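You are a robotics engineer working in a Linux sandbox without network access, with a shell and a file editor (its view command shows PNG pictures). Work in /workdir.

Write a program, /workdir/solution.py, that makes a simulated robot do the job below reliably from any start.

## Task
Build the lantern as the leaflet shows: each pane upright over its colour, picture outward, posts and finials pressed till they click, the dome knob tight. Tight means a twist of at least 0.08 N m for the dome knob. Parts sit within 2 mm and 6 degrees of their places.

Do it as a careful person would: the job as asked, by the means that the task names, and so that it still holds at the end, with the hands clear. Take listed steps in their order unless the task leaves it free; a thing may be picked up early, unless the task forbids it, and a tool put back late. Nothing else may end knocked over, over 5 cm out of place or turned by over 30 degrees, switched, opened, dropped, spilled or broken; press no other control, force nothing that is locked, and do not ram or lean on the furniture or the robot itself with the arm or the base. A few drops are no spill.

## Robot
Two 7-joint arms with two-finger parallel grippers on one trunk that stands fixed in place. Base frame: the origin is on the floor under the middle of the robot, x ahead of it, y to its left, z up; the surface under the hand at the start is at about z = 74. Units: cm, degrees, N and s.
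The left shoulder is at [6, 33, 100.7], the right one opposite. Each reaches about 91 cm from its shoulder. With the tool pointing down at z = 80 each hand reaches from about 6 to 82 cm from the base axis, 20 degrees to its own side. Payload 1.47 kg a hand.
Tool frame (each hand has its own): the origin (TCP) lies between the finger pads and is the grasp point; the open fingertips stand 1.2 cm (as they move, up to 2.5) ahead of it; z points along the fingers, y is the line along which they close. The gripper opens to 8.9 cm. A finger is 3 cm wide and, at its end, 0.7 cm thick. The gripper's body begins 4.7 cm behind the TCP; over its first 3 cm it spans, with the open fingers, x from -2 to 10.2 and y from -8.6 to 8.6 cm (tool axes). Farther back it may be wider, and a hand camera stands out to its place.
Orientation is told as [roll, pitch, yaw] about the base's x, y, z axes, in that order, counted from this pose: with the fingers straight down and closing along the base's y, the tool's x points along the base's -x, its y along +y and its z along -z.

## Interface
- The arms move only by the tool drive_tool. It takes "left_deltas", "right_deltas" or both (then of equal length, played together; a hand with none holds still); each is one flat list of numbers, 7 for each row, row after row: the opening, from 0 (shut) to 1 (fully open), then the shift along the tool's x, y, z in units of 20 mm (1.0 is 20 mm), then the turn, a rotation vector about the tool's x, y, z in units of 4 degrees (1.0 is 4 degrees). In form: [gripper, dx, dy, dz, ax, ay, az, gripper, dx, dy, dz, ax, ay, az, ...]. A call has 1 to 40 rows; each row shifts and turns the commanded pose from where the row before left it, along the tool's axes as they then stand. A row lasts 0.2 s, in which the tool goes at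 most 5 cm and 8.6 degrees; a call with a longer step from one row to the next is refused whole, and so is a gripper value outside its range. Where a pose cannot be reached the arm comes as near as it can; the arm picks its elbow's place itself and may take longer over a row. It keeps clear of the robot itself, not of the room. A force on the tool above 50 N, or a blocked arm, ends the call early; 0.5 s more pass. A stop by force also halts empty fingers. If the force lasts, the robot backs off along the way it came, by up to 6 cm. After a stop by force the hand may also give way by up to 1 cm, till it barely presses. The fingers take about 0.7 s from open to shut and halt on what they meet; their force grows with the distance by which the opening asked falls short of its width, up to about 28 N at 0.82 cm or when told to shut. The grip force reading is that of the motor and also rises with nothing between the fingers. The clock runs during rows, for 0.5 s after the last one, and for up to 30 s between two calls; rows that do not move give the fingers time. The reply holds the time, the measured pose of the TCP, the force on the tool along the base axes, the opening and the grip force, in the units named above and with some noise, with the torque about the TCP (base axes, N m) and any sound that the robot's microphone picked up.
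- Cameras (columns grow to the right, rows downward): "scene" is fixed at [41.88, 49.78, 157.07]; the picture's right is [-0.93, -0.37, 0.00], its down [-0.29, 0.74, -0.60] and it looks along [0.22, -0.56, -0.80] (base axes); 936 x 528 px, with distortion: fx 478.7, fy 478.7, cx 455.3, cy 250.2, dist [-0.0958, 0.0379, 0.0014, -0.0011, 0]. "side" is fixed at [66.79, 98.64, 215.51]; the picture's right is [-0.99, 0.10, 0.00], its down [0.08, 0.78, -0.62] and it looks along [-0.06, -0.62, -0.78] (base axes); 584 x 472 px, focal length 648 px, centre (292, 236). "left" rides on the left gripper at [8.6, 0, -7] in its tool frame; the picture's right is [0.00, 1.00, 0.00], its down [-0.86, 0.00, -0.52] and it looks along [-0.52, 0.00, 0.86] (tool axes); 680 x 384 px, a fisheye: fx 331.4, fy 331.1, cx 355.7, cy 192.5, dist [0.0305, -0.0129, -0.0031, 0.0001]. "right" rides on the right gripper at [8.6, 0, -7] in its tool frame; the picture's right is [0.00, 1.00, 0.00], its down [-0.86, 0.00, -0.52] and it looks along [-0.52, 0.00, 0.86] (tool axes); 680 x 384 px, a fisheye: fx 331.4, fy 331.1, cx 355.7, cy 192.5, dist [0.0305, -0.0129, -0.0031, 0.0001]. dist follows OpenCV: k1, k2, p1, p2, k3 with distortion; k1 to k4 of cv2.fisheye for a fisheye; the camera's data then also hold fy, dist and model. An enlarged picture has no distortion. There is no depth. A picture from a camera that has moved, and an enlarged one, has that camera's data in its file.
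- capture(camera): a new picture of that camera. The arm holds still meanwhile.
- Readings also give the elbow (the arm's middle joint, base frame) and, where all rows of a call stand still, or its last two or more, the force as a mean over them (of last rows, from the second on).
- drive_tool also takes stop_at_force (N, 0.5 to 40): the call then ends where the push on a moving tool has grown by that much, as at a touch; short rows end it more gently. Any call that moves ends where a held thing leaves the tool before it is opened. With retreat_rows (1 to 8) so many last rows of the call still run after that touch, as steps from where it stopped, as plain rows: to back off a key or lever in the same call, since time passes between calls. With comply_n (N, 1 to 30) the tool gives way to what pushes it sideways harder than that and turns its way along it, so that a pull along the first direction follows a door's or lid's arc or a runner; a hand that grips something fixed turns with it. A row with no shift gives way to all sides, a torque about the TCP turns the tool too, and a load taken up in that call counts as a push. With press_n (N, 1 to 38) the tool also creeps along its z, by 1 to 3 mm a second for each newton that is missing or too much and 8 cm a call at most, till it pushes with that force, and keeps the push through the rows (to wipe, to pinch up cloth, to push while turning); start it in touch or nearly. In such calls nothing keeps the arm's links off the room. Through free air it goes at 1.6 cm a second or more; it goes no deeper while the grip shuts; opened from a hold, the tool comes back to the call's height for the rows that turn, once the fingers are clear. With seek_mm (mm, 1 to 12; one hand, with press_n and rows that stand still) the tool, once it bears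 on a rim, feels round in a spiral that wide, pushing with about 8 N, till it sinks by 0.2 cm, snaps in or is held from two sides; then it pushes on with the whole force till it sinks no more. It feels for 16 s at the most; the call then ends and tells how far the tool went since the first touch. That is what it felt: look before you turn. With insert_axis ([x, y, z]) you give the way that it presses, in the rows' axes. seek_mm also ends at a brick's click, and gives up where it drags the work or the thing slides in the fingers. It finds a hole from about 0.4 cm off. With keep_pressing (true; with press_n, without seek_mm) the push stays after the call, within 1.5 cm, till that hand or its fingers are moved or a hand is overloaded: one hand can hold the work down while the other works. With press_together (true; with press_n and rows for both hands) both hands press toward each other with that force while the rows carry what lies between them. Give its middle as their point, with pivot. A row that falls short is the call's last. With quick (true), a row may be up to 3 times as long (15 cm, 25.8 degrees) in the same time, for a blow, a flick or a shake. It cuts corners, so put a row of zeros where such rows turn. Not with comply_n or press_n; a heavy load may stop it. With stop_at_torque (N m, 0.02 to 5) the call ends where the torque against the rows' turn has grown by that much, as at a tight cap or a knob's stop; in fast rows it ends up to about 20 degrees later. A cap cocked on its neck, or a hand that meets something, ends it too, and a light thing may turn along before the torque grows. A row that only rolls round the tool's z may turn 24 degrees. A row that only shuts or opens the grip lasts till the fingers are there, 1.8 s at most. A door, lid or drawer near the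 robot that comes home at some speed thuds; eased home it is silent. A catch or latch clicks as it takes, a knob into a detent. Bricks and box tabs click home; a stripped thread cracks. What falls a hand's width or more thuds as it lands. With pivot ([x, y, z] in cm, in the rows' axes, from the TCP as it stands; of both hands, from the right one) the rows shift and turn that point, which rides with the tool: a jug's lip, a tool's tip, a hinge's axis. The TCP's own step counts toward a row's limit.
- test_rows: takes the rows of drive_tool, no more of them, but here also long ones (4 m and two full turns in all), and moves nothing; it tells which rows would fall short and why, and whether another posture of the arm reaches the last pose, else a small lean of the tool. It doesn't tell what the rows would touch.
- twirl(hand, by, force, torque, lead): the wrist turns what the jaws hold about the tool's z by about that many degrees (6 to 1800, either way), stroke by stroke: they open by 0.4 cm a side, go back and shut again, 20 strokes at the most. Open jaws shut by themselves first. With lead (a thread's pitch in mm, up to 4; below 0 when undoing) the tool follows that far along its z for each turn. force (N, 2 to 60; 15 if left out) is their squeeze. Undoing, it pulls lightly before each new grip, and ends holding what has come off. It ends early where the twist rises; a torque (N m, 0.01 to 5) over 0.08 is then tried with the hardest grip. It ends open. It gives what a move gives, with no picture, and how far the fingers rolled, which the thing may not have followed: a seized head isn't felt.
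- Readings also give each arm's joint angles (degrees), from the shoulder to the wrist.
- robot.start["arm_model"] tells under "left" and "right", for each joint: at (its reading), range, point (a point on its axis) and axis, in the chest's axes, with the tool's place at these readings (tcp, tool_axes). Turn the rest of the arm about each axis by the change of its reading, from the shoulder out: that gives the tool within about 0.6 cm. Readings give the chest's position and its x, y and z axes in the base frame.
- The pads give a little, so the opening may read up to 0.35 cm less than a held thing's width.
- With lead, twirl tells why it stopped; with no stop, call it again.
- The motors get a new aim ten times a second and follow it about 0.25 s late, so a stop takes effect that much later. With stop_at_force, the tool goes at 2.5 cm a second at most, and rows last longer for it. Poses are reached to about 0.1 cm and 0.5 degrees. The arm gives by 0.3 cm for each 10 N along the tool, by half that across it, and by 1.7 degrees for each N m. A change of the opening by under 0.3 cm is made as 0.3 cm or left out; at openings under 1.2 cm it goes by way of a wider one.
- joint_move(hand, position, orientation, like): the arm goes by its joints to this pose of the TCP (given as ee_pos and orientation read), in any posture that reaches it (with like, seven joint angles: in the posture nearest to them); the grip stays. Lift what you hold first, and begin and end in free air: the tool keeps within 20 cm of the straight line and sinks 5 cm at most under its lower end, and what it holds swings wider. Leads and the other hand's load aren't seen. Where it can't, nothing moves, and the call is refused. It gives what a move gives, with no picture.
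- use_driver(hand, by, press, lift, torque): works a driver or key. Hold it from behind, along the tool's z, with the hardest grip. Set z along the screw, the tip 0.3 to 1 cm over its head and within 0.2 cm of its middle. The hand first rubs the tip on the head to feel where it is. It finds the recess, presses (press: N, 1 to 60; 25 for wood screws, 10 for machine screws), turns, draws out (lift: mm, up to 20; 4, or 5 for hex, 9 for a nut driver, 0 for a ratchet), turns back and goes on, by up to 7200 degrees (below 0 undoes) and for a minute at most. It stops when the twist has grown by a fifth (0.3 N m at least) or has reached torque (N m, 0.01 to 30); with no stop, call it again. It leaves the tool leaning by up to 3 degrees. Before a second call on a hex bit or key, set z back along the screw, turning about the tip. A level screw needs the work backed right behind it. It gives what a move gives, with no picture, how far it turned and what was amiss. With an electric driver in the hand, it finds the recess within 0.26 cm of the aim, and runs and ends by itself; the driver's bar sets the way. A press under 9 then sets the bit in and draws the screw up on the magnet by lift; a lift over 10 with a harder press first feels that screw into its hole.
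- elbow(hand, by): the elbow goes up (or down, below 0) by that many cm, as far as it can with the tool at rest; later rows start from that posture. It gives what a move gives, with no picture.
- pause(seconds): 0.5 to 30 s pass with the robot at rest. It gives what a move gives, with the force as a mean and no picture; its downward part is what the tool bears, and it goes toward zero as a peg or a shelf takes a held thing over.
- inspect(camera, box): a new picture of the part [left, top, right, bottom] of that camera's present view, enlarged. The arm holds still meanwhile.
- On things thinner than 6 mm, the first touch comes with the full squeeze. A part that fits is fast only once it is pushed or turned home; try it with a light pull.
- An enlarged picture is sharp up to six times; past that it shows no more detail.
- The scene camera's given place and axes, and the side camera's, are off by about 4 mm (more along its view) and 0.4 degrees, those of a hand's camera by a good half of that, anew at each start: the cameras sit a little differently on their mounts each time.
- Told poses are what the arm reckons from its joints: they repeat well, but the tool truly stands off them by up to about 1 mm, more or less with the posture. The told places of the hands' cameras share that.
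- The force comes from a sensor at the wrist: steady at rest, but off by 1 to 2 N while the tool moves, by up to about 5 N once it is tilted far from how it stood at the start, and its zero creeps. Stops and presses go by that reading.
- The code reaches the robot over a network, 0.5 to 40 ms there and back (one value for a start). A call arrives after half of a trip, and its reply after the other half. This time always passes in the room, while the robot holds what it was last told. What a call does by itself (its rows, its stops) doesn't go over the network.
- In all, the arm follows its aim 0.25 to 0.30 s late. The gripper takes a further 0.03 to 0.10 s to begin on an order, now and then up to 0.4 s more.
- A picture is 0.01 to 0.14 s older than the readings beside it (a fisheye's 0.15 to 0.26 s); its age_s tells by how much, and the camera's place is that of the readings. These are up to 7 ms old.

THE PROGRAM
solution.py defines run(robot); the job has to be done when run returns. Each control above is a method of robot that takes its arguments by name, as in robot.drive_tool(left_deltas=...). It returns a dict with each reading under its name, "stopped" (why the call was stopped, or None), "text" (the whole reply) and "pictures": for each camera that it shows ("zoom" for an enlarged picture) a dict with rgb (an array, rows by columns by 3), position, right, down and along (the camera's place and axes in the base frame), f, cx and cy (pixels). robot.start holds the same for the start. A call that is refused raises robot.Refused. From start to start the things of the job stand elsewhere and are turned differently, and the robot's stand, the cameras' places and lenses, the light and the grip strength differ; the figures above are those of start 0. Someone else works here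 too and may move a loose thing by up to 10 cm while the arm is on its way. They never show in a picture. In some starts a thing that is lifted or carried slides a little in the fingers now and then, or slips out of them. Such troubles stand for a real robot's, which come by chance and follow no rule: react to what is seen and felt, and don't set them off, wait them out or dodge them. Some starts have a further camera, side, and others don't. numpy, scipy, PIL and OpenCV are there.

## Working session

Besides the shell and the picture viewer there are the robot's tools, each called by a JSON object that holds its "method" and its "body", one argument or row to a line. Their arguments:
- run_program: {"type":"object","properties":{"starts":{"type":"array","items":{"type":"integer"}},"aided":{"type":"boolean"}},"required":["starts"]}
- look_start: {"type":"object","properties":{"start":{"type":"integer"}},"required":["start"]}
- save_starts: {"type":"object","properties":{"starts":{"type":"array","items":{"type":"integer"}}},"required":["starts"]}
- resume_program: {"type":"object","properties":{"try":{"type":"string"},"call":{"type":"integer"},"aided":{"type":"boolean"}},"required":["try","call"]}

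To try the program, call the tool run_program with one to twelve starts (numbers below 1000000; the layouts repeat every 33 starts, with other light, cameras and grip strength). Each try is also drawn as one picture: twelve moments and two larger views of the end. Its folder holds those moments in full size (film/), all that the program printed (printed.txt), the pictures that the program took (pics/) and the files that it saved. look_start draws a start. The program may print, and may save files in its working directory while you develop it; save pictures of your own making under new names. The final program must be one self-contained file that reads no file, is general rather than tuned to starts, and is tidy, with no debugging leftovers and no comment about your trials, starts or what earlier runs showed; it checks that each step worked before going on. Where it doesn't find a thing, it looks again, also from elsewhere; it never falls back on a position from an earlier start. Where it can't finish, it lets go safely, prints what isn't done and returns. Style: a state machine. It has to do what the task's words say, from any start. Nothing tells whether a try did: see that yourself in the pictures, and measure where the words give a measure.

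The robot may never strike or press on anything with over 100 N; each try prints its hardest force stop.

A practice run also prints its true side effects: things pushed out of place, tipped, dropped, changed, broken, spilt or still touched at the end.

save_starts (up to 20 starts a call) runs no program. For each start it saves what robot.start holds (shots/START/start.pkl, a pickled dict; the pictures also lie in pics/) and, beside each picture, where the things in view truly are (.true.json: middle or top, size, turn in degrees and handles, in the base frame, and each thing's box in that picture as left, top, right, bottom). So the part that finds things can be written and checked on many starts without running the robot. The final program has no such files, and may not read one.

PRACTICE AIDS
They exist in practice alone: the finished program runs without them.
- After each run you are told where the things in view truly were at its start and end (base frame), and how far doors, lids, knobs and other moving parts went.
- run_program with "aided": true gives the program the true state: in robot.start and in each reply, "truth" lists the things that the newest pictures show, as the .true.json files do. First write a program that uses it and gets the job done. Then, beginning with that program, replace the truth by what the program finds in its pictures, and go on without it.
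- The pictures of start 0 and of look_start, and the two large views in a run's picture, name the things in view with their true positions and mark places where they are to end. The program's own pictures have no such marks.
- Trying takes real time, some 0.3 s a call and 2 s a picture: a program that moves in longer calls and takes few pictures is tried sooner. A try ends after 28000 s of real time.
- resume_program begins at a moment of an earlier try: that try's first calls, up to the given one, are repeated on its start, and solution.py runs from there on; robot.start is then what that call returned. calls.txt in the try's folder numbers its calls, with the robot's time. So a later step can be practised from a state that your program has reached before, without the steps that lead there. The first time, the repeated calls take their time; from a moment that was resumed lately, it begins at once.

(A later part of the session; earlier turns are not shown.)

{"method": "run_program", "body": {
  "starts": [635,637,638,640,641,643,644,645,646,648,649,650]
}}

```text
start 635: the program ran to its end; ended at 2172 s after 1284 calls; force stops 0; side effects: ln knob on the floor; picture: runs/037_start635/film.png
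truly, at the start (base frame, cm): battery tea light middle [37.7, 3.0, 76.6], turned 6.0 degrees; blue pane middle [53.8, 12.3, 80.3], turned -90.0 degrees; green pane middle [37.8, 12.3, 80.3], turned -90.0 degrees; yellow pane middle [53.8, 22.7, 80.3], turned -90.0 degrees; red pane middle [37.8, 22.7, 80.3], turned -90.0 degrees; lantern roof middle [42.2, -34.8, 77.6], turned -102.0 degrees; grooved post middle [59.0, -17.7, 80.8], turned -90.0 degrees; grooved post middle [59.0, -22.9, 80.8], turned -90.0 degrees; grooved post middle [59.0, -28.1, 80.8], turned -90.0 degrees; grooved post middle [59.0, -33.3, 80.8], turned -90.0 degrees; corner finial middle [28.0, -22.3, 74.9], turned -172.0 degrees; corner finial middle [32.3, -15.1, 75.7], turned 58.0 degrees; corner finial middle [32.4, -6.4, 75.7], turned 9.0 degrees; corner finial middle [52.9, -15.3, 75.7], turned 55.0 degrees; dome knob middle [42.2, -19.1, 76.2], turned -113.0 degrees; post rack middle [59.0, -25.5, 75.5], turned -90.0 degrees
truly, at the end (base frame, cm): battery tea light middle [49.0, -4.0, 77.6], turned 97.0 degrees; blue pane middle [53.7, -3.9, 81.7], turned 91.0 degrees; green pane middle [49.0, 0.7, 81.7], turned -179.0 degrees; yellow pane middle [49.1, -8.7, 81.7], turned 1.0 degrees; red pane middle [44.4, -4.0, 81.7], turned -89.0 degrees; lantern roof middle [49.0, -4.0, 88.8], turned 91.0 degrees; grooved post middle [53.7, 0.8, 81.3], turned 1.0 degrees; grooved post middle [53.8, -8.6, 81.3], turned 1.0 degrees; grooved post middle [44.3, 0.6, 81.3], turned 1.0 degrees; grooved post middle [44.4, -8.8, 81.3], turned 1.0 degrees; corner finial middle [53.7, 0.8, 88.9], turned -33.0 degrees; corner finial middle [44.4, -8.7, 88.9], turned 106.0 degrees; corner finial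 middle [53.8, -8.6, 88.9], turned -106.0 degrees; corner finial middle [44.3, 0.7, 88.9], turned 4.0 degrees; dome knob middle [13.5, -23.2, 1.4], turned 89.0 degrees; lantern base middle [49.1, -4.0, 75.8], turned -89.0 degrees
verify: the dome knob is not in its place
choose: the dome knob is not where it was
choose: the dome knob is not to be seen or not to be gripped
choose: the dome knob is not to be seen or not to be gripped
choose: the dome knob is not where it was
[1284 calls, 180 views, 2962s real, t=2172]

start 637: the program ran to its end; ended at 2017 s after 1165 calls; force stops 0; side effects: none; picture: runs/037_start637/film.png
truly, at the start (base frame, cm): battery tea light middle [62.1, 4.4, 76.6], turned -72.0 degrees; blue pane middle [53.8, 17.3, 80.3], turned -90.0 degrees; green pane middle [37.8, 17.3, 80.3], turned -90.0 degrees; yellow pane middle [53.8, 27.7, 80.3], turned -90.0 degrees; red pane middle [37.8, 27.7, 80.3], turned -90.0 degrees; lantern roof middle [44.9, -23.2, 77.6], turned 61.0 degrees; grooved post middle [59.0, -12.7, 80.8], turned -90.0 degrees; grooved post middle [59.0, -17.9, 80.8], turned -90.0 degrees; grooved post middle [59.0, -23.1, 80.8], turned -90.0 degrees; grooved post middle [59.0, -28.3, 80.8], turned -90.0 degrees; corner finial middle [32.5, 10.0, 75.7], turned -34.0 degrees; corner finial middle [41.3, -8.4, 75.7], turned 44.0 degrees; corner finial middle [53.0, -10.8, 75.7], turned 39.0 degrees; corner finial middle [30.4, -11.4, 75.7], turned -60.0 degrees; dome knob middle [47.2, -10.6, 76.2], turned 134.0 degrees; front pane rack middle [38.0, 22.5, 75.9], turned -90.0 degrees
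truly, at the end (base frame, cm): battery tea light middle [49.1, 1.1, 77.6], turned 47.0 degrees; blue pane middle [53.8, 1.0, 81.7], turned 89.0 degrees; green pane middle [49.1, 5.8, 81.7], turned 179.0 degrees; yellow pane middle [49.1, -3.6, 81.7], turned -1.0 degrees; red pane middle [44.4, 1.1, 81.7], turned -91.0 degrees; lantern roof middle [49.1, 1.1, 88.8], turned 178.0 degrees; grooved post middle [53.8, 5.7, 81.3], turned -1.0 degrees; grooved post middle [53.7, -3.7, 81.3], turned -1.0 degrees; grooved post middle [44.4, 5.8, 81.3], turned -1.0 degrees; grooved post middle [44.3, -3.6, 81.3], turned 179.0 degrees; corner finial middle [44.2, -3.5, 88.9], turned 44.0 degrees; corner finial middle [53.9, 5.6, 88.9], turned 55.0 degrees; corner finial middle [53.6, -3.8, 88.9], turned -76.0 degrees; corner finial middle [44.5, 5.9, 88.9], turned -121.0 degrees; dome knob middle [49.1, 1.1, 92.5], turned 77.0 degrees; front pane rack middle [37.9, 22.5, 75.9], turned -90.0 degrees
The lantern is built.
[1165 calls, 143 views, 3118s real, t=2017]

start 638: the program ran to its end; ended at 1908 s after 1112 calls; force stops 0; side effects: none; picture: runs/037_start638/film.png
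truly, at the start (base frame, cm): battery tea light middle [45.7, 0.3, 76.6], turned 8.0 degrees; blue pane middle [63.8, 12.3, 80.3], turned -90.0 degrees; green pane middle [47.8, 12.3, 80.3], turned -90.0 degrees; yellow pane middle [63.8, 22.7, 80.3], turned -90.0 degrees; red pane middle [47.8, 22.7, 80.3], turned -90.0 degrees; lantern roof middle [57.0, -30.2, 77.6], turned -90.0 degrees; grooved post middle [69.0, -17.7, 80.8], turned -90.0 degrees; grooved post middle [69.0, -22.9, 80.8], turned -90.0 degrees; grooved post middle [69.0, -28.1, 80.8], turned -90.0 degrees; grooved post middle [69.0, -33.3, 80.8], turned -90.0 degrees; corner finial middle [75.9, 0.6, 74.9], turned -74.0 degrees; corner finial middle [40.6, -37.3, 75.7], turned 11.0 degrees; corner finial middle [41.7, -15.5, 75.7], turned -3.0 degrees; corner finial middle [46.0, -37.0, 75.7], turned 100.0 degrees; dome knob middle [48.4, -18.8, 76.2], turned 165.0 degrees; front pane rack middle [48.0, 17.5, 75.9], turned -90.0 degrees
truly, at the end (base frame, cm): battery tea light middle [58.9, -4.0, 77.6], turned 97.0 degrees; blue pane middle [63.6, -4.1, 81.7], turned 89.0 degrees; green pane middle [58.9, 0.7, 81.7], turned 179.0 degrees; yellow pane middle [58.8, -8.7, 81.7], turned -1.0 degrees; red pane middle [54.2, -3.9, 81.7], turned -91.0 degrees; lantern roof middle [58.9, -4.2, 88.8], turned -1.0 degrees; grooved post middle [63.7, 0.5, 81.3], turned -1.0 degrees; grooved post middle [63.5, -8.9, 81.3], turned -1.0 degrees; grooved post middle [54.3, 0.7, 81.3], turned -1.0 degrees; grooved post middle [54.1, -8.7, 81.3], turned -1.0 degrees; corner finial middle [54.3, 0.6, 88.9], turned 25.0 degrees; corner finial middle [63.5, -8.9, 88.9], turned -29.0 degrees; corner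 finial middle [63.7, 0.5, 88.9], turned -1.0 degrees; corner finial middle [54.1, -8.8, 88.9], turned -158.0 degrees; dome knob middle [58.9, -4.2, 92.5], turned 37.0 degrees; front pane rack middle [48.0, 17.5, 75.9], turned -90.0 degrees
pick: the finial is not where it was
The lantern is built.
[1112 calls, 155 views, 2922s real, t=1908]

start 640: the program ran to its end; ended at 2787 s after 1544 calls; force stops 0; side effects: none; picture: runs/037_start640/film.png
truly, at the start (base frame, cm): battery tea light middle [47.5, -15.3, 76.6], turned 77.0 degrees; blue pane middle [68.8, 12.3, 80.3], turned -90.0 degrees; green pane middle [52.8, 12.3, 80.3], turned -90.0 degrees; yellow pane middle [68.8, 22.7, 80.3], turned -90.0 degrees; red pane middle [52.8, 22.7, 80.3], turned -90.0 degrees; lantern roof middle [59.5, -35.5, 77.6], turned -88.0 degrees; grooved post middle [74.0, -17.7, 80.8], turned -90.0 degrees; grooved post middle [74.0, -22.9, 80.8], turned -90.0 degrees; grooved post middle [74.0, -28.1, 80.8], turned -90.0 degrees; grooved post middle [74.0, -33.3, 80.8], turned -90.0 degrees; corner finial middle [42.2, -22.6, 74.9], turned -4.0 degrees; corner finial middle [53.6, -1.0, 75.7], turned 79.0 degrees; corner finial middle [49.8, -39.2, 74.9], turned -94.0 degrees; corner finial middle [45.5, -2.8, 75.7], turned 28.0 degrees; dome knob middle [55.2, -19.5, 76.2], turned 109.0 degrees; front pane rack middle [53.0, 17.5, 75.9], turned -90.0 degrees
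truly, at the end (base frame, cm): battery tea light middle [64.5, -4.1, 77.6], turned -161.0 degrees; blue pane middle [69.2, -4.0, 81.7], turned 91.0 degrees; green pane middle [64.4, 0.7, 81.7], turned -179.0 degrees; yellow pane middle [64.6, -8.7, 81.7], turned 1.0 degrees; red pane middle [59.8, -4.1, 81.7], turned -90.0 degrees; lantern roof middle [64.5, -4.1, 88.8], turned 91.0 degrees; grooved post middle [69.2, 0.7, 81.3], turned -179.0 degrees; grooved post middle [69.3, -8.7, 81.3], turned 0.0 degrees; grooved post middle [59.8, 0.6, 81.3], turned 1.0 degrees; grooved post middle [59.9, -8.8, 81.3], turned 0.0 degrees; corner finial middle [59.7, 0.6, 88.9], turned 32.0 degrees; corner finial middle [69.1, 0.7, 88.9], turned 178.0 degrees; corner finial middle [59.8, -8.8, 88.9], turned 60.0 degrees; corner finial middle [69.2, -8.7, 88.9], turned 22.0 degrees; dome knob middle [64.5, -4.1, 92.5], turned 10.0 degrees; front pane rack middle [53.1, 17.5, 75.9], turned -90.0 degrees
join: the post slipped out of the fingers
pick: the finial is not where it was
set_down: the finial slipped out of the fingers
pick: the fingers did not close well on the finial
pick: the fingers did not close well on the finial
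The lantern is built.
[1544 calls, 203 views, 3970s real, t=2787]

start 641: the program ran to its end; ended at 2394 s after 1405 calls; force stops 0; side effects: none; picture: runs/037_start641/film.png
truly, at the start (base frame, cm): battery tea light middle [44.2, 6.2, 76.6], turned -163.0 degrees; blue pane middle [58.8, 27.3, 80.3], turned -90.0 degrees; green pane middle [42.8, 27.3, 80.3], turned -90.0 degrees; yellow pane middle [58.8, 37.7, 80.3], turned -90.0 degrees; red pane middle [42.8, 37.7, 80.3], turned -90.0 degrees; lantern roof middle [50.4, -8.6, 77.6], turned -4.0 degrees; grooved post middle [64.0, -2.7, 80.8], turned -90.0 degrees; grooved post middle [64.0, -7.9, 80.8], turned -90.0 degrees; grooved post middle [64.0, -13.1, 80.8], turned -90.0 degrees; grooved post middle [64.0, -18.3, 80.8], turned -90.0 degrees; corner finial middle [37.9, 3.8, 75.7], turned 12.0 degrees; corner finial middle [33.1, 13.4, 74.9], turned 136.0 degrees; corner finial middle [36.9, 16.7, 75.7], turned -35.0 degrees; corner finial middle [34.9, -17.0, 75.7], turned 83.0 degrees; dome knob middle [40.4, -4.7, 76.2], turned 24.0 degrees; front pane rack middle [43.0, 32.5, 75.9], turned -90.0 degrees
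truly, at the end (base frame, cm): battery tea light middle [54.1, 11.0, 77.6], turned 45.0 degrees; blue pane middle [58.7, 10.9, 81.7], turned 90.0 degrees; green pane middle [54.1, 15.6, 81.7], turned -180.0 degrees; yellow pane middle [54.1, 6.3, 81.7], turned 0.0 degrees; red pane middle [49.3, 11.0, 81.7], turned -90.0 degrees; lantern roof middle [54.0, 11.0, 88.8], turned 90.0 degrees; grooved post middle [58.7, 15.7, 81.3], turned -1.0 degrees; grooved post middle [58.8, 6.3, 81.3], turned 0.0 degrees; grooved post middle [49.3, 15.7, 81.3], turned -1.0 degrees; grooved post middle [49.4, 6.3, 81.3], turned -180.0 degrees; corner finial middle [49.4, 6.2, 88.9], turned 95.0 degrees; corner finial middle [49.3, 15.6, 88.9], turned -179.0 degrees; corner finial middle [58.8, 6.3, 88.9], turned -29.0 degrees; corner finial middle [58.7, 15.7, 88.9], turned 153.0 degrees; dome knob middle [54.0, 11.0, 92.5], turned 40.0 degrees; front pane rack middle [42.8, 32.5, 75.9], turned -90.0 degrees
join: the post does not go in
pick: the finial is not where it was
The lantern is built.
[1405 calls, 164 views, 3394s real, t=2394]

start 643: the program ran to its end; ended at 2232 s after 1264 calls; force stops 0; side effects: none; picture: runs/037_start643/film.png
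truly, at the start (base frame, cm): battery tea light middle [64.3, 10.3, 76.6], turned 87.0 degrees; blue pane middle [58.8, 22.3, 80.3], turned -90.0 degrees; green pane middle [42.8, 22.3, 80.3], turned -90.0 degrees; yellow pane middle [58.8, 32.7, 80.3], turned -90.0 degrees; red pane middle [42.8, 32.7, 80.3], turned -90.0 degrees; lantern roof middle [51.0, -22.0, 77.6], turned 155.0 degrees; grooved post middle [64.0, -7.7, 80.8], turned -90.0 degrees; grooved post middle [64.0, -12.9, 80.8], turned -90.0 degrees; grooved post middle [64.0, -18.1, 80.8], turned -90.0 degrees; grooved post middle [64.0, -23.3, 80.8], turned -90.0 degrees; corner finial middle [70.0, 0.9, 74.9], turned 24.0 degrees; corner finial middle [43.2, 5.6, 75.7], turned 101.0 degrees; corner finial middle [42.2, -3.5, 75.7], turned 90.0 degrees; corner finial middle [36.8, -24.2, 75.7], turned -24.0 degrees; dome knob middle [46.7, -9.1, 76.2], turned -94.0 degrees; back pane rack middle [59.0, 27.5, 75.9], turned -90.0 degrees
truly, at the end (base frame, cm): battery tea light middle [54.2, 5.9, 77.6], turned -153.0 degrees; blue pane middle [58.8, 5.9, 81.7], turned 90.0 degrees; green pane middle [54.1, 10.6, 81.7], turned 180.0 degrees; yellow pane middle [54.2, 1.2, 81.7], turned 0.0 degrees; red pane middle [49.4, 5.9, 81.7], turned -90.0 degrees; lantern roof middle [54.2, 5.9, 88.8], turned -90.0 degrees; grooved post middle [58.8, 1.2, 81.3], turned 0.0 degrees; grooved post middle [58.8, 10.6, 81.3], turned 180.0 degrees; grooved post middle [49.4, 10.6, 81.3], turned 0.0 degrees; grooved post middle [49.4, 1.2, 81.3], turned 180.0 degrees; corner finial middle [58.9, 1.2, 88.9], turned -81.0 degrees; corner finial middle [58.9, 10.6, 88.9], turned 62.0 degrees; corner finial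 middle [49.5, 10.6, 88.9], turned 60.0 degrees; corner finial middle [49.5, 1.2, 88.9], turned 33.0 degrees; dome knob middle [54.2, 5.9, 92.5], turned 7.0 degrees; front pane rack middle [42.9, 27.5, 75.9], turned -89.0 degrees
set_down: the left hand finds no way
pick: the finial is not where it was
The lantern is built.
[1264 calls, 160 views, 3228s real, t=2232]

start 644: the program ran to its end; ended at 2032 s after 1195 calls; force stops 0; side effects: none; picture: runs/037_start644/film.png
truly, at the start (base frame, cm): battery tea light middle [49.5, -20.8, 76.6], turned -141.0 degrees; blue pane middle [68.8, 7.3, 80.3], turned -90.0 degrees; green pane middle [52.8, 7.3, 80.3], turned -90.0 degrees; yellow pane middle [68.8, 17.7, 80.3], turned -90.0 degrees; red pane middle [52.8, 17.7, 80.3], turned -90.0 degrees; lantern roof middle [59.5, -39.4, 77.6], turned -96.0 degrees; grooved post middle [74.0, -22.7, 80.8], turned -90.0 degrees; grooved post middle [74.0, -27.9, 80.8], turned -90.0 degrees; grooved post middle [74.0, -33.1, 80.8], turned -90.0 degrees; grooved post middle [74.0, -38.3, 80.8], turned -90.0 degrees; corner finial middle [49.9, -5.3, 75.7], turned 81.0 degrees; corner finial middle [49.8, -14.9, 75.7], turned 23.0 degrees; corner finial middle [49.0, -27.5, 75.7], turned -18.0 degrees; corner finial middle [46.0, -8.1, 75.7], turned -33.0 degrees; dome knob middle [60.0, -23.4, 76.2], turned 175.0 degrees; front pane rack middle [53.0, 12.5, 75.9], turned -90.0 degrees
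truly, at the end (base frame, cm): battery tea light middle [64.1, -9.0, 77.6], turned -22.0 degrees; blue pane middle [68.8, -9.1, 81.7], turned 90.0 degrees; green pane middle [64.1, -4.4, 81.7], turned 180.0 degrees; yellow pane middle [64.1, -13.8, 81.7], turned 0.0 degrees; red pane middle [59.4, -9.0, 81.7], turned -90.0 degrees; lantern roof middle [64.1, -9.1, 88.8], turned -1.0 degrees; grooved post middle [68.8, -4.4, 81.3], turned 0.0 degrees; grooved post middle [68.8, -13.8, 81.3], turned 0.0 degrees; grooved post middle [59.4, -4.4, 81.3], turned 0.0 degrees; grooved post middle [59.4, -13.8, 81.3], turned 0.0 degrees; corner finial middle [68.9, -4.5, 88.9], turned -23.0 degrees; corner finial middle [59.5, -4.3, 88.9], turned -178.0 degrees; corner finial middle [59.3, -13.7, 88.9], turned -4.0 degrees; corner finial middle [68.7, -13.9, 88.9], turned 163.0 degrees; dome knob middle [64.1, -9.1, 92.5], turned 21.0 degrees; front pane rack middle [52.8, 12.5, 75.9], turned -91.0 degrees
The lantern is built.
[1195 calls, 148 views, 3242s real, t=2032]

start 645: the program ran to its end; ended at 2031 s after 1154 calls; force stops 0; side effects: none; picture: runs/037_start645/film.png
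truly, at the start (base frame, cm): battery tea light middle [28.8, -23.9, 76.3], turned 79.0 degrees; blue pane middle [53.8, 12.3, 80.3], turned -90.0 degrees; green pane middle [37.8, 12.3, 80.3], turned -90.0 degrees; yellow pane middle [53.8, 22.7, 80.3], turned -90.0 degrees; red pane middle [37.8, 22.7, 80.3], turned -90.0 degrees; lantern roof middle [44.8, -34.6, 77.6], turned 17.0 degrees; grooved post middle [59.0, -17.7, 80.8], turned -90.0 degrees; grooved post middle [59.0, -22.9, 80.8], turned -90.0 degrees; grooved post middle [59.0, -28.1, 80.8], turned -90.0 degrees; grooved post middle [59.0, -33.3, 80.8], turned -90.0 degrees; corner finial middle [35.3, 2.2, 75.7], turned 48.0 degrees; corner finial middle [32.4, -2.5, 75.7], turned -59.0 degrees; corner finial middle [32.5, -12.8, 75.7], turned -9.0 degrees; corner finial middle [31.9, -30.6, 75.7], turned -1.0 degrees; dome knob middle [39.7, -18.2, 76.2], turned 135.0 degrees; front pane rack middle [38.0, 17.5, 75.9], turned -90.0 degrees
truly, at the end (base frame, cm): battery tea light middle [48.9, -3.9, 77.6], turned -133.0 degrees; blue pane middle [53.6, -4.0, 81.7], turned 89.0 degrees; green pane middle [48.9, 0.8, 81.7], turned 179.0 degrees; yellow pane middle [48.8, -8.6, 81.7], turned -1.0 degrees; red pane middle [44.2, -3.8, 81.7], turned -91.0 degrees; lantern roof middle [49.0, -3.9, 88.8], turned 179.0 degrees; grooved post middle [53.7, 0.7, 81.3], turned -1.0 degrees; grooved post middle [53.5, -8.7, 81.3], turned -1.0 degrees; grooved post middle [44.3, 0.9, 81.3], turned -1.0 degrees; grooved post middle [44.1, -8.5, 81.3], turned -1.0 degrees; corner finial middle [44.3, 0.9, 88.9], turned -43.0 degrees; corner finial middle [53.7, 0.7, 88.9], turned -14.0 degrees; corner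 finial middle [53.6, -8.7, 88.9], turned -89.0 degrees; corner finial middle [44.2, -8.5, 88.9], turned 153.0 degrees; dome knob middle [49.0, -3.9, 92.5], turned -103.0 degrees; front pane rack middle [37.8, 17.5, 75.9], turned -90.0 degrees
check: the roof is not in its place
The lantern is built.
[1154 calls, 149 views, 3054s real, t=2030]

start 646: the program ran to its end; ended at 2100 s after 1255 calls; force stops 0; side effects: none; picture: runs/037_start646/film.png
truly, at the start (base frame, cm): battery tea light middle [62.3, 17.7, 76.6], turned -169.0 degrees; blue pane middle [68.8, 17.3, 80.3], turned -90.0 degrees; green pane middle [52.8, 17.3, 80.3], turned -90.0 degrees; yellow pane middle [68.8, 27.7, 80.3], turned -90.0 degrees; red pane middle [52.8, 27.7, 80.3], turned -90.0 degrees; lantern roof middle [62.0, -25.2, 77.6], turned -90.0 degrees; grooved post middle [74.0, -12.7, 80.8], turned -90.0 degrees; grooved post middle [74.0, -17.9, 80.8], turned -90.0 degrees; grooved post middle [74.0, -23.1, 80.8], turned -90.0 degrees; grooved post middle [74.0, -28.3, 80.8], turned -90.0 degrees; corner finial middle [66.2, -13.3, 75.7], turned 101.0 degrees; corner finial middle [54.9, -1.3, 75.7], turned 90.0 degrees; corner finial middle [45.6, -31.0, 75.7], turned 17.0 degrees; corner finial middle [45.6, -20.5, 75.7], turned 1.0 degrees; dome knob middle [60.8, -14.2, 76.2], turned -82.0 degrees; front pane rack middle [53.0, 22.5, 75.9], turned -90.0 degrees
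truly, at the end (base frame, cm): battery tea light middle [63.9, 1.2, 77.6], turned -171.0 degrees; blue pane middle [68.7, 1.2, 81.7], turned 90.0 degrees; green pane middle [64.0, 5.8, 81.7], turned -180.0 degrees; yellow pane middle [64.0, -3.5, 81.7], turned 0.0 degrees; red pane middle [59.3, 1.1, 81.7], turned -90.0 degrees; lantern roof middle [64.0, 1.2, 88.8], turned 0.0 degrees; grooved post middle [68.6, 5.9, 81.3], turned -180.0 degrees; grooved post middle [68.7, -3.5, 81.3], turned -1.0 degrees; grooved post middle [59.2, 5.8, 81.3], turned -180.0 degrees; grooved post middle [59.3, -3.6, 81.3], turned 0.0 degrees; corner finial middle [59.4, -3.5, 88.9], turned -2.0 degrees; corner finial middle [68.7, 5.9, 88.9], turned 89.0 degrees; corner finial middle [59.3, 5.9, 88.9], turned -19.0 degrees; corner finial middle [68.8, -3.5, 88.9], turned -88.0 degrees; dome knob middle [64.0, 1.2, 92.5], turned 70.0 degrees; front pane rack middle [52.8, 22.5, 75.9], turned -90.0 degrees
join: the post does not go in
The lantern is built.
[1255 calls, 148 views, 3242s real, t=2100]

start 648: the program ran to its end; ended at 1921 s after 1115 calls; force stops 0; side effects: none; picture: runs/037_start648/film.png
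truly, at the start (base frame, cm): battery tea light middle [47.6, -4.1, 76.6], turned -112.0 degrees; blue pane middle [63.8, 7.3, 80.3], turned -90.0 degrees; green pane middle [47.8, 7.3, 80.3], turned -90.0 degrees; yellow pane middle [63.8, 17.7, 80.3], turned -90.0 degrees; red pane middle [47.8, 17.7, 80.3], turned -90.0 degrees; lantern roof middle [55.4, -37.5, 77.6], turned -25.0 degrees; grooved post middle [69.0, -22.7, 80.8], turned -90.0 degrees; grooved post middle [69.0, -27.9, 80.8], turned -90.0 degrees; grooved post middle [69.0, -33.1, 80.8], turned -90.0 degrees; grooved post middle [69.0, -38.3, 80.8], turned -90.0 degrees; corner finial middle [37.9, -5.6, 74.9], turned -143.0 degrees; corner finial middle [60.3, -23.1, 75.7], turned 4.0 degrees; corner finial middle [45.2, -10.0, 75.7], turned 92.0 degrees; corner finial middle [40.4, -25.6, 75.7], turned -70.0 degrees; dome knob middle [56.0, -23.3, 76.2], turned -143.0 degrees; front pane rack middle [48.0, 12.5, 75.9], turned -90.0 degrees
truly, at the end (base frame, cm): battery tea light middle [59.1, -8.8, 77.6], turned 7.0 degrees; blue pane middle [63.8, -8.9, 81.7], turned 89.0 degrees; green pane middle [59.2, -4.2, 81.7], turned 179.0 degrees; yellow pane middle [59.0, -13.6, 81.7], turned -1.0 degrees; red pane middle [54.4, -8.8, 81.7], turned -91.0 degrees; lantern roof middle [59.2, -8.9, 88.8], turned 89.0 degrees; grooved post middle [63.9, -4.3, 81.3], turned -1.0 degrees; grooved post middle [63.7, -13.7, 81.3], turned -1.0 degrees; grooved post middle [54.5, -4.1, 81.3], turned -1.0 degrees; grooved post middle [54.3, -13.5, 81.3], turned -1.0 degrees; corner finial middle [63.8, -13.7, 88.9], turned 17.0 degrees; corner finial middle [54.4, -13.5, 88.9], turned -1.0 degrees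; corner finial middle [63.9, -4.3, 88.9], turned 87.0 degrees; corner finial middle [54.5, -4.1, 88.9], turned -66.0 degrees; dome knob middle [59.2, -8.9, 92.5], turned 52.0 degrees; front pane rack middle [48.0, 12.5, 75.9], turned -90.0 degrees
check: the roof is not in its place
The lantern is built.
[1115 calls, 151 views, 2952s real, t=1921]

start 649: the program ran to its end; ended at 2143 s after 1234 calls; force stops 0; side effects: none; picture: runs/037_start649/film.png
truly, at the start (base frame, cm): battery tea light middle [61.5, 3.1, 76.6], turned 92.0 degrees; blue pane middle [53.8, 17.3, 80.3], turned -90.0 degrees; green pane middle [37.8, 17.3, 80.3], turned -90.0 degrees; yellow pane middle [53.8, 27.7, 80.3], turned -90.0 degrees; red pane middle [37.8, 27.7, 80.3], turned -90.0 degrees; lantern roof middle [47.0, -25.2, 77.6], turned -90.0 degrees; grooved post middle [59.0, -12.7, 80.8], turned -90.0 degrees; grooved post middle [59.0, -17.9, 80.8], turned -90.0 degrees; grooved post middle [59.0, -23.1, 80.8], turned -90.0 degrees; grooved post middle [59.0, -28.3, 80.8], turned -90.0 degrees; corner finial middle [34.7, -9.9, 75.7], turned -6.0 degrees; corner finial middle [28.8, -5.5, 75.0], turned -88.0 degrees; corner finial middle [33.8, -35.1, 74.9], turned 44.0 degrees; corner finial middle [36.0, -3.3, 75.7], turned 19.0 degrees; dome knob middle [41.9, -10.3, 76.2], turned 100.0 degrees; post rack middle [59.0, -20.5, 75.5], turned -90.0 degrees
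truly, at the end (base frame, cm): battery tea light middle [49.1, 1.2, 77.6], turned -144.0 degrees; blue pane middle [53.7, 1.3, 81.7], turned 92.0 degrees; green pane middle [48.8, 5.8, 81.7], turned -178.0 degrees; yellow pane middle [49.2, -3.6, 81.7], turned 2.0 degrees; red pane middle [44.3, 1.0, 81.7], turned -88.0 degrees; lantern roof middle [49.0, 1.1, 88.8], turned -178.0 degrees; grooved post middle [53.5, 6.0, 81.3], turned 3.0 degrees; grooved post middle [53.9, -3.4, 81.3], turned 2.0 degrees; grooved post middle [44.1, 5.7, 81.3], turned 2.0 degrees; grooved post middle [44.5, -3.7, 81.3], turned -178.0 degrees; corner finial middle [53.5, 6.0, 88.9], turned -61.0 degrees; corner finial middle [44.4, -3.8, 88.9], turned -173.0 degrees; corner finial middle [44.1, 5.6, 88.9], turned 167.0 degrees; corner finial middle [53.8, -3.4, 88.9], turned -100.0 degrees; dome knob middle [49.0, 1.1, 92.5], turned 45.0 degrees; front pane rack middle [37.9, 22.5, 75.9], turned -90.0 degrees
The lantern is built.
[1234 calls, 148 views, 3154s real, t=2143]

start 650: the program ran to its end; ended at 2010 s after 1185 calls; force stops 0; side effects: none; picture: runs/037_start650/film.png
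truly, at the start (base frame, cm): battery tea light middle [53.1, -13.9, 76.6], turned 133.0 degrees; blue pane middle [68.8, 7.3, 80.3], turned -90.0 degrees; green pane middle [52.8, 7.3, 80.3], turned -90.0 degrees; yellow pane middle [68.8, 17.7, 80.3], turned -90.0 degrees; red pane middle [52.8, 17.7, 80.3], turned -90.0 degrees; lantern roof middle [56.2, -36.6, 77.6], turned 33.0 degrees; grooved post middle [74.0, -22.7, 80.8], turned -90.0 degrees; grooved post middle [74.0, -27.9, 80.8], turned -90.0 degrees; grooved post middle [74.0, -33.1, 80.8], turned -90.0 degrees; grooved post middle [74.0, -38.3, 80.8], turned -90.0 degrees; corner finial middle [76.5, -7.4, 75.7], turned 109.0 degrees; corner finial middle [46.1, -17.2, 75.7], turned 51.0 degrees; corner finial middle [72.9, -17.1, 75.7], turned 81.0 degrees; corner finial middle [43.1, -32.9, 74.7], turned -151.0 degrees; dome knob middle [58.0, -22.5, 76.7], turned -90.0 degrees; front pane rack middle [53.0, 12.5, 75.9], turned -90.0 degrees
truly, at the end (base frame, cm): battery tea light middle [63.9, -9.0, 77.6], turned -137.0 degrees; blue pane middle [68.6, -9.0, 81.7], turned 90.0 degrees; green pane middle [63.8, -4.3, 81.7], turned 180.0 degrees; yellow pane middle [63.8, -13.7, 81.7], turned 0.0 degrees; red pane middle [59.2, -8.9, 81.7], turned -90.0 degrees; lantern roof middle [63.8, -9.0, 88.8], turned 180.0 degrees; grooved post middle [68.6, -4.3, 81.3], turned -1.0 degrees; grooved post middle [68.6, -13.7, 81.3], turned 0.0 degrees; grooved post middle [59.2, -4.2, 81.3], turned 1.0 degrees; grooved post middle [59.2, -13.6, 81.3], turned 0.0 degrees; corner finial middle [59.1, -4.3, 88.9], turned -60.0 degrees; corner finial middle [68.5, -4.3, 88.9], turned -59.0 degrees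; corner finial middle [59.1, -13.7, 88.9], turned -28.0 degrees; corner finial middle [68.5, -13.7, 88.9], turned -173.0 degrees; dome knob middle [63.8, -9.0, 92.5], turned 36.0 degrees; front pane rack middle [52.9, 12.5, 75.9], turned -90.0 degrees
The lantern is built.
[1185 calls, 151 views, 2964s real, t=2010]
```

```bash
cd /workdir; cat /tmp/l.sh; n=$(grep -n "TROUBLE" runs/037_start635/keep/log.txt | head -1 | cut -d: -f1); sed -n "$((n-62)),$((n+2))p" runs/037_start635/keep/log.txt | cut -c1-190
```

```text
#!/bin/bash
# l.sh START k before after : log around the k-th TROUBLE
L=$(ls -d /workdir/runs/*_start$1 | tail -1)/keep/log.txt
n=$(grep -n "TROUBLE" $L | sed -n ${2}p | cut -d: -f1); a=$((n-$3)); [ $a -lt 1 ] && a=1
sed -n "$a,$((n+$4))p" $L | grep -vE "${5:-  follow | x7 }" | cut -c1-${6:-200}
1070 1737.4    grip 0.00 -> 2.73 [-0.5 -0.5  2.4]
1071 1739.0 SET_DOWN [2473s]
1073 1744.0    follow right 18 rows top 82 [ 45.8 -20.2  81.7] [  89.  -86. -109.  138.  -26.   40.  -90.]
1073 1744.0    fly right True 8s [ 45.8 -20.2  81.7] lean 69 cam 90 [  89.  -86. -109.  138.  -26.   40.  -90.] slack 30.1
1077 1750.0    feel 3.70 left -0.06 z 77.90 force [0.2 0.  0.1] aside [0.05 0.04] calls 4
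1084 1758.2    feel 1.15 left 0.43 z 77.18 force [-0.2 -0.5  2.6] aside [-0.01  0.01] calls 7
1086 1761.0    grip 4.20 -> 4.16 [ 0.1 -0.1  0.1]
1087 1763.4 CHOOSE [2504s]
1089 1768.6    follow right 19 rows top 95 [ 43.7 -16.2  89.4] [107. -29. -78. 134. -34.  58. -70.]
1089 1768.6    fly right True 4s [ 43.7 -16.2  89.4] lean 0 cam 120 [107. -29. -78. 134. -34.  58. -70.] slack 28.6
1090 1768.6    view 137 right f=825
1092 1773.9    follow right 19 rows top 94 [ 49.  -17.6  89.4] [ 93.  11. -75. 126.  13.  52. -20.]
1092 1773.9    fly right True 3s [ 49.  -17.6  89.4] lean 0 cam 30 [ 93.  11. -75. 126.  13.  52. -20.] slack 24.5
1093 1773.9    view 138 right f=827
1093 1773.9    found dome knob [ 45.8  -19.61  75.93] tilt 0 heading -133 4.4s
1094 1773.9    plan joining dome knob True 4s
1094 1773.9 PICK [2521s] dome knob right JOIN [49.  -3.8 90.5] cost 0.0 lean 0 w 2.8
1095 1784.3    follow right 23 rows top 95 [ 45.8 -19.6  83.7] [ 72.   4. -53. 138.   5.  40. 105.]
1096 1784.3    view 139 right f=579
1096 1784.3    fit dome knob x1 support 0.70 [ 0.03 -0.06 -0.  ] [-0.8  0.   0.1]
1096 1784.3    fit dome knob x1 support 0.73 [ 0.03 -0.06 -0.02] [-1.2  0.1  1.7]
1102 1795.1    grip 0.00 -> 2.75 [0.1 0.3 0.1]
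1103 1796.7 JOIN [2536s]
1105 1803.3    follow right 25 rows top 98 [49.  -3.8 98. ] [ 82.  14. -52. 104.  12.  68.  -6.]
1105 1803.3    fly right True 11s [49.  -3.8 98. ] lean 0 cam 31 [ 82.  14. -52. 104.  12.  68.  -6.] slack 15.4
1106 1803.3    view 140 right f=475
1107 1803.3    view 141 left f=1861
1107 1803.3    fit roof x1 support 0.83 [ 0.22  0.03 -0.03] [ 0.1  0.1 -0.3]
1107 1803.3    fit roof x1 support 0.71 [0.22 0.19 0.07] [ 0.1 -0.4  0.3]
1107 1803.3    fit dome knob x2 support 0.58 [-0.26 -0.02  0.29] [ 0.2  3.  -0. ]
1107 1803.3    fit dome knob x2 support 0.58 [-0.29 -0.02  0.32] [ 0.2  3.5 -0. ]
1107 1803.3    fit dome knob x2 support 0.57 [-0.35 -0.02  0.38] [ 0.1  4.3 -0.1]
1110 1807.3    view 142 right f=473
1111 1807.3    view 143 left f=1881
1111 1807.3    fit roof x1 support 0.81 [ 0.01 -0.02  0.02] [0.2 0.1 0.1]
1111 1807.3    fit roof x1 support 0.71 [0.16 0.19 0.11] [ 0.1 -0.4  0.2]
1111 1807.3    fit dome knob x2 support 0.61 [-0.08 -0.    0.08] [-0.1  0.2 -0. ]
1111 1807.3    fit dome knob x2 support 0.62 [-0.04 -0.    0.04] [-0.1  0.3 -0. ]
1111 1807.3    fit dome knob x2 support 0.58 [-0.11 -0.    0.11] [-0.1  0.4 -0. ]
1120 1819.5    feel 0.55 left -0.06 z 94.58 force [0.1 0.1 0.3] aside [ 0.02 -0.01] calls 5
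1124 1824.2    feel 0.93 left 0.66 z 94.31 force [-1.  -0.3  4. ] aside [-0.02  0.  ] calls 4
1126 1826.9    HEARD thud, thud
1126 1826.9    grip 4.40 -> 4.37 [-0.1  0.2  0.2]
1127 1829.3 VERIFY [2592s]
1128 1829.3    view 144 right f=635
1128 1829.3    fit roof x1 support 0.81 [ 0.04  0.01 -0.02] [-0.   0.1 -0.1]
1128 1829.3    fit dome knob x1 support 0.07 [0.08 0.09 0.08] [-0.7 -0.6  0. ]
1130 1833.2    follow right 8 rows top 106 [ 48.1  -4.6 106.2] [ 89. -15. -50. 118. -18.  53.  17.]
1130 1833.2    fly right True 2s [ 48.1  -4.6 106.2] lean 20 cam 30 [ 89. -15. -50. 118. -18.  53.  17.] slack 21.1
1131 1833.2    view 145 right f=665
1131 1833.2    fit roof x1 support 0.89 [-0.04  0.07 -0.01] [0.1 0.  0.1]
1131 1833.2    fit dome knob x1 support 0.10 [-0.09 -0.38 -0.04] [ 0.5 -0.5  0. ]
1133 1839.7    follow right 25 rows top 106 [ 40.8  -4.1 103.5] [ 111.  -30.  -54.  125.  -45.   69. -106.]
1133 1839.7    fly right True 4s [ 40.8  -4.1 103.5] lean 20 cam 180 [ 111.  -30.  -54.  125.  -45.   69. -106.] slack 25.0
1134 1839.7    view 146 right f=615
1134 1839.7    fit roof x1 support 0.80 [-0.04  0.26 -0.06] [ 0.4  0.1 -0. ]
1134 1839.7    fit dome knob x1 support 0.09 [-0.27  0.04  0.19] [0.6 0.6 0. ]
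1137 1850.2    follow right 41 rows top 104 [ 49.  -12.3 103.5] [ 68.  -9. -48. 116.  14.  64. 105.]
1137 1850.2    fly right True 6s [ 49.  -12.3 103.5] lean 20 cam -90 [ 68.  -9. -48. 116.  14.  64. 105.] slack 20.1
1138 1850.2    view 147 right f=619
1138 1850.2    fit roof x1 support 0.84 [-0.14 -0.29 -0.07] [-0.1  0.3  0.1]
1138 1850.2    fit dome knob x1 support 0.09 [ 0.09 -0.06  0.28] [0.6 0.9 0. ]
1138 1850.2 !! TROUBLE the dome knob is not in its place
1138 1850.2 RECOVER [2609s]
1142 1856.3    follow right 13 rows top 113 [ 32.7 -38.  113.5] [ 34. -60. -35. 129.  -9.  89. 125.]
```

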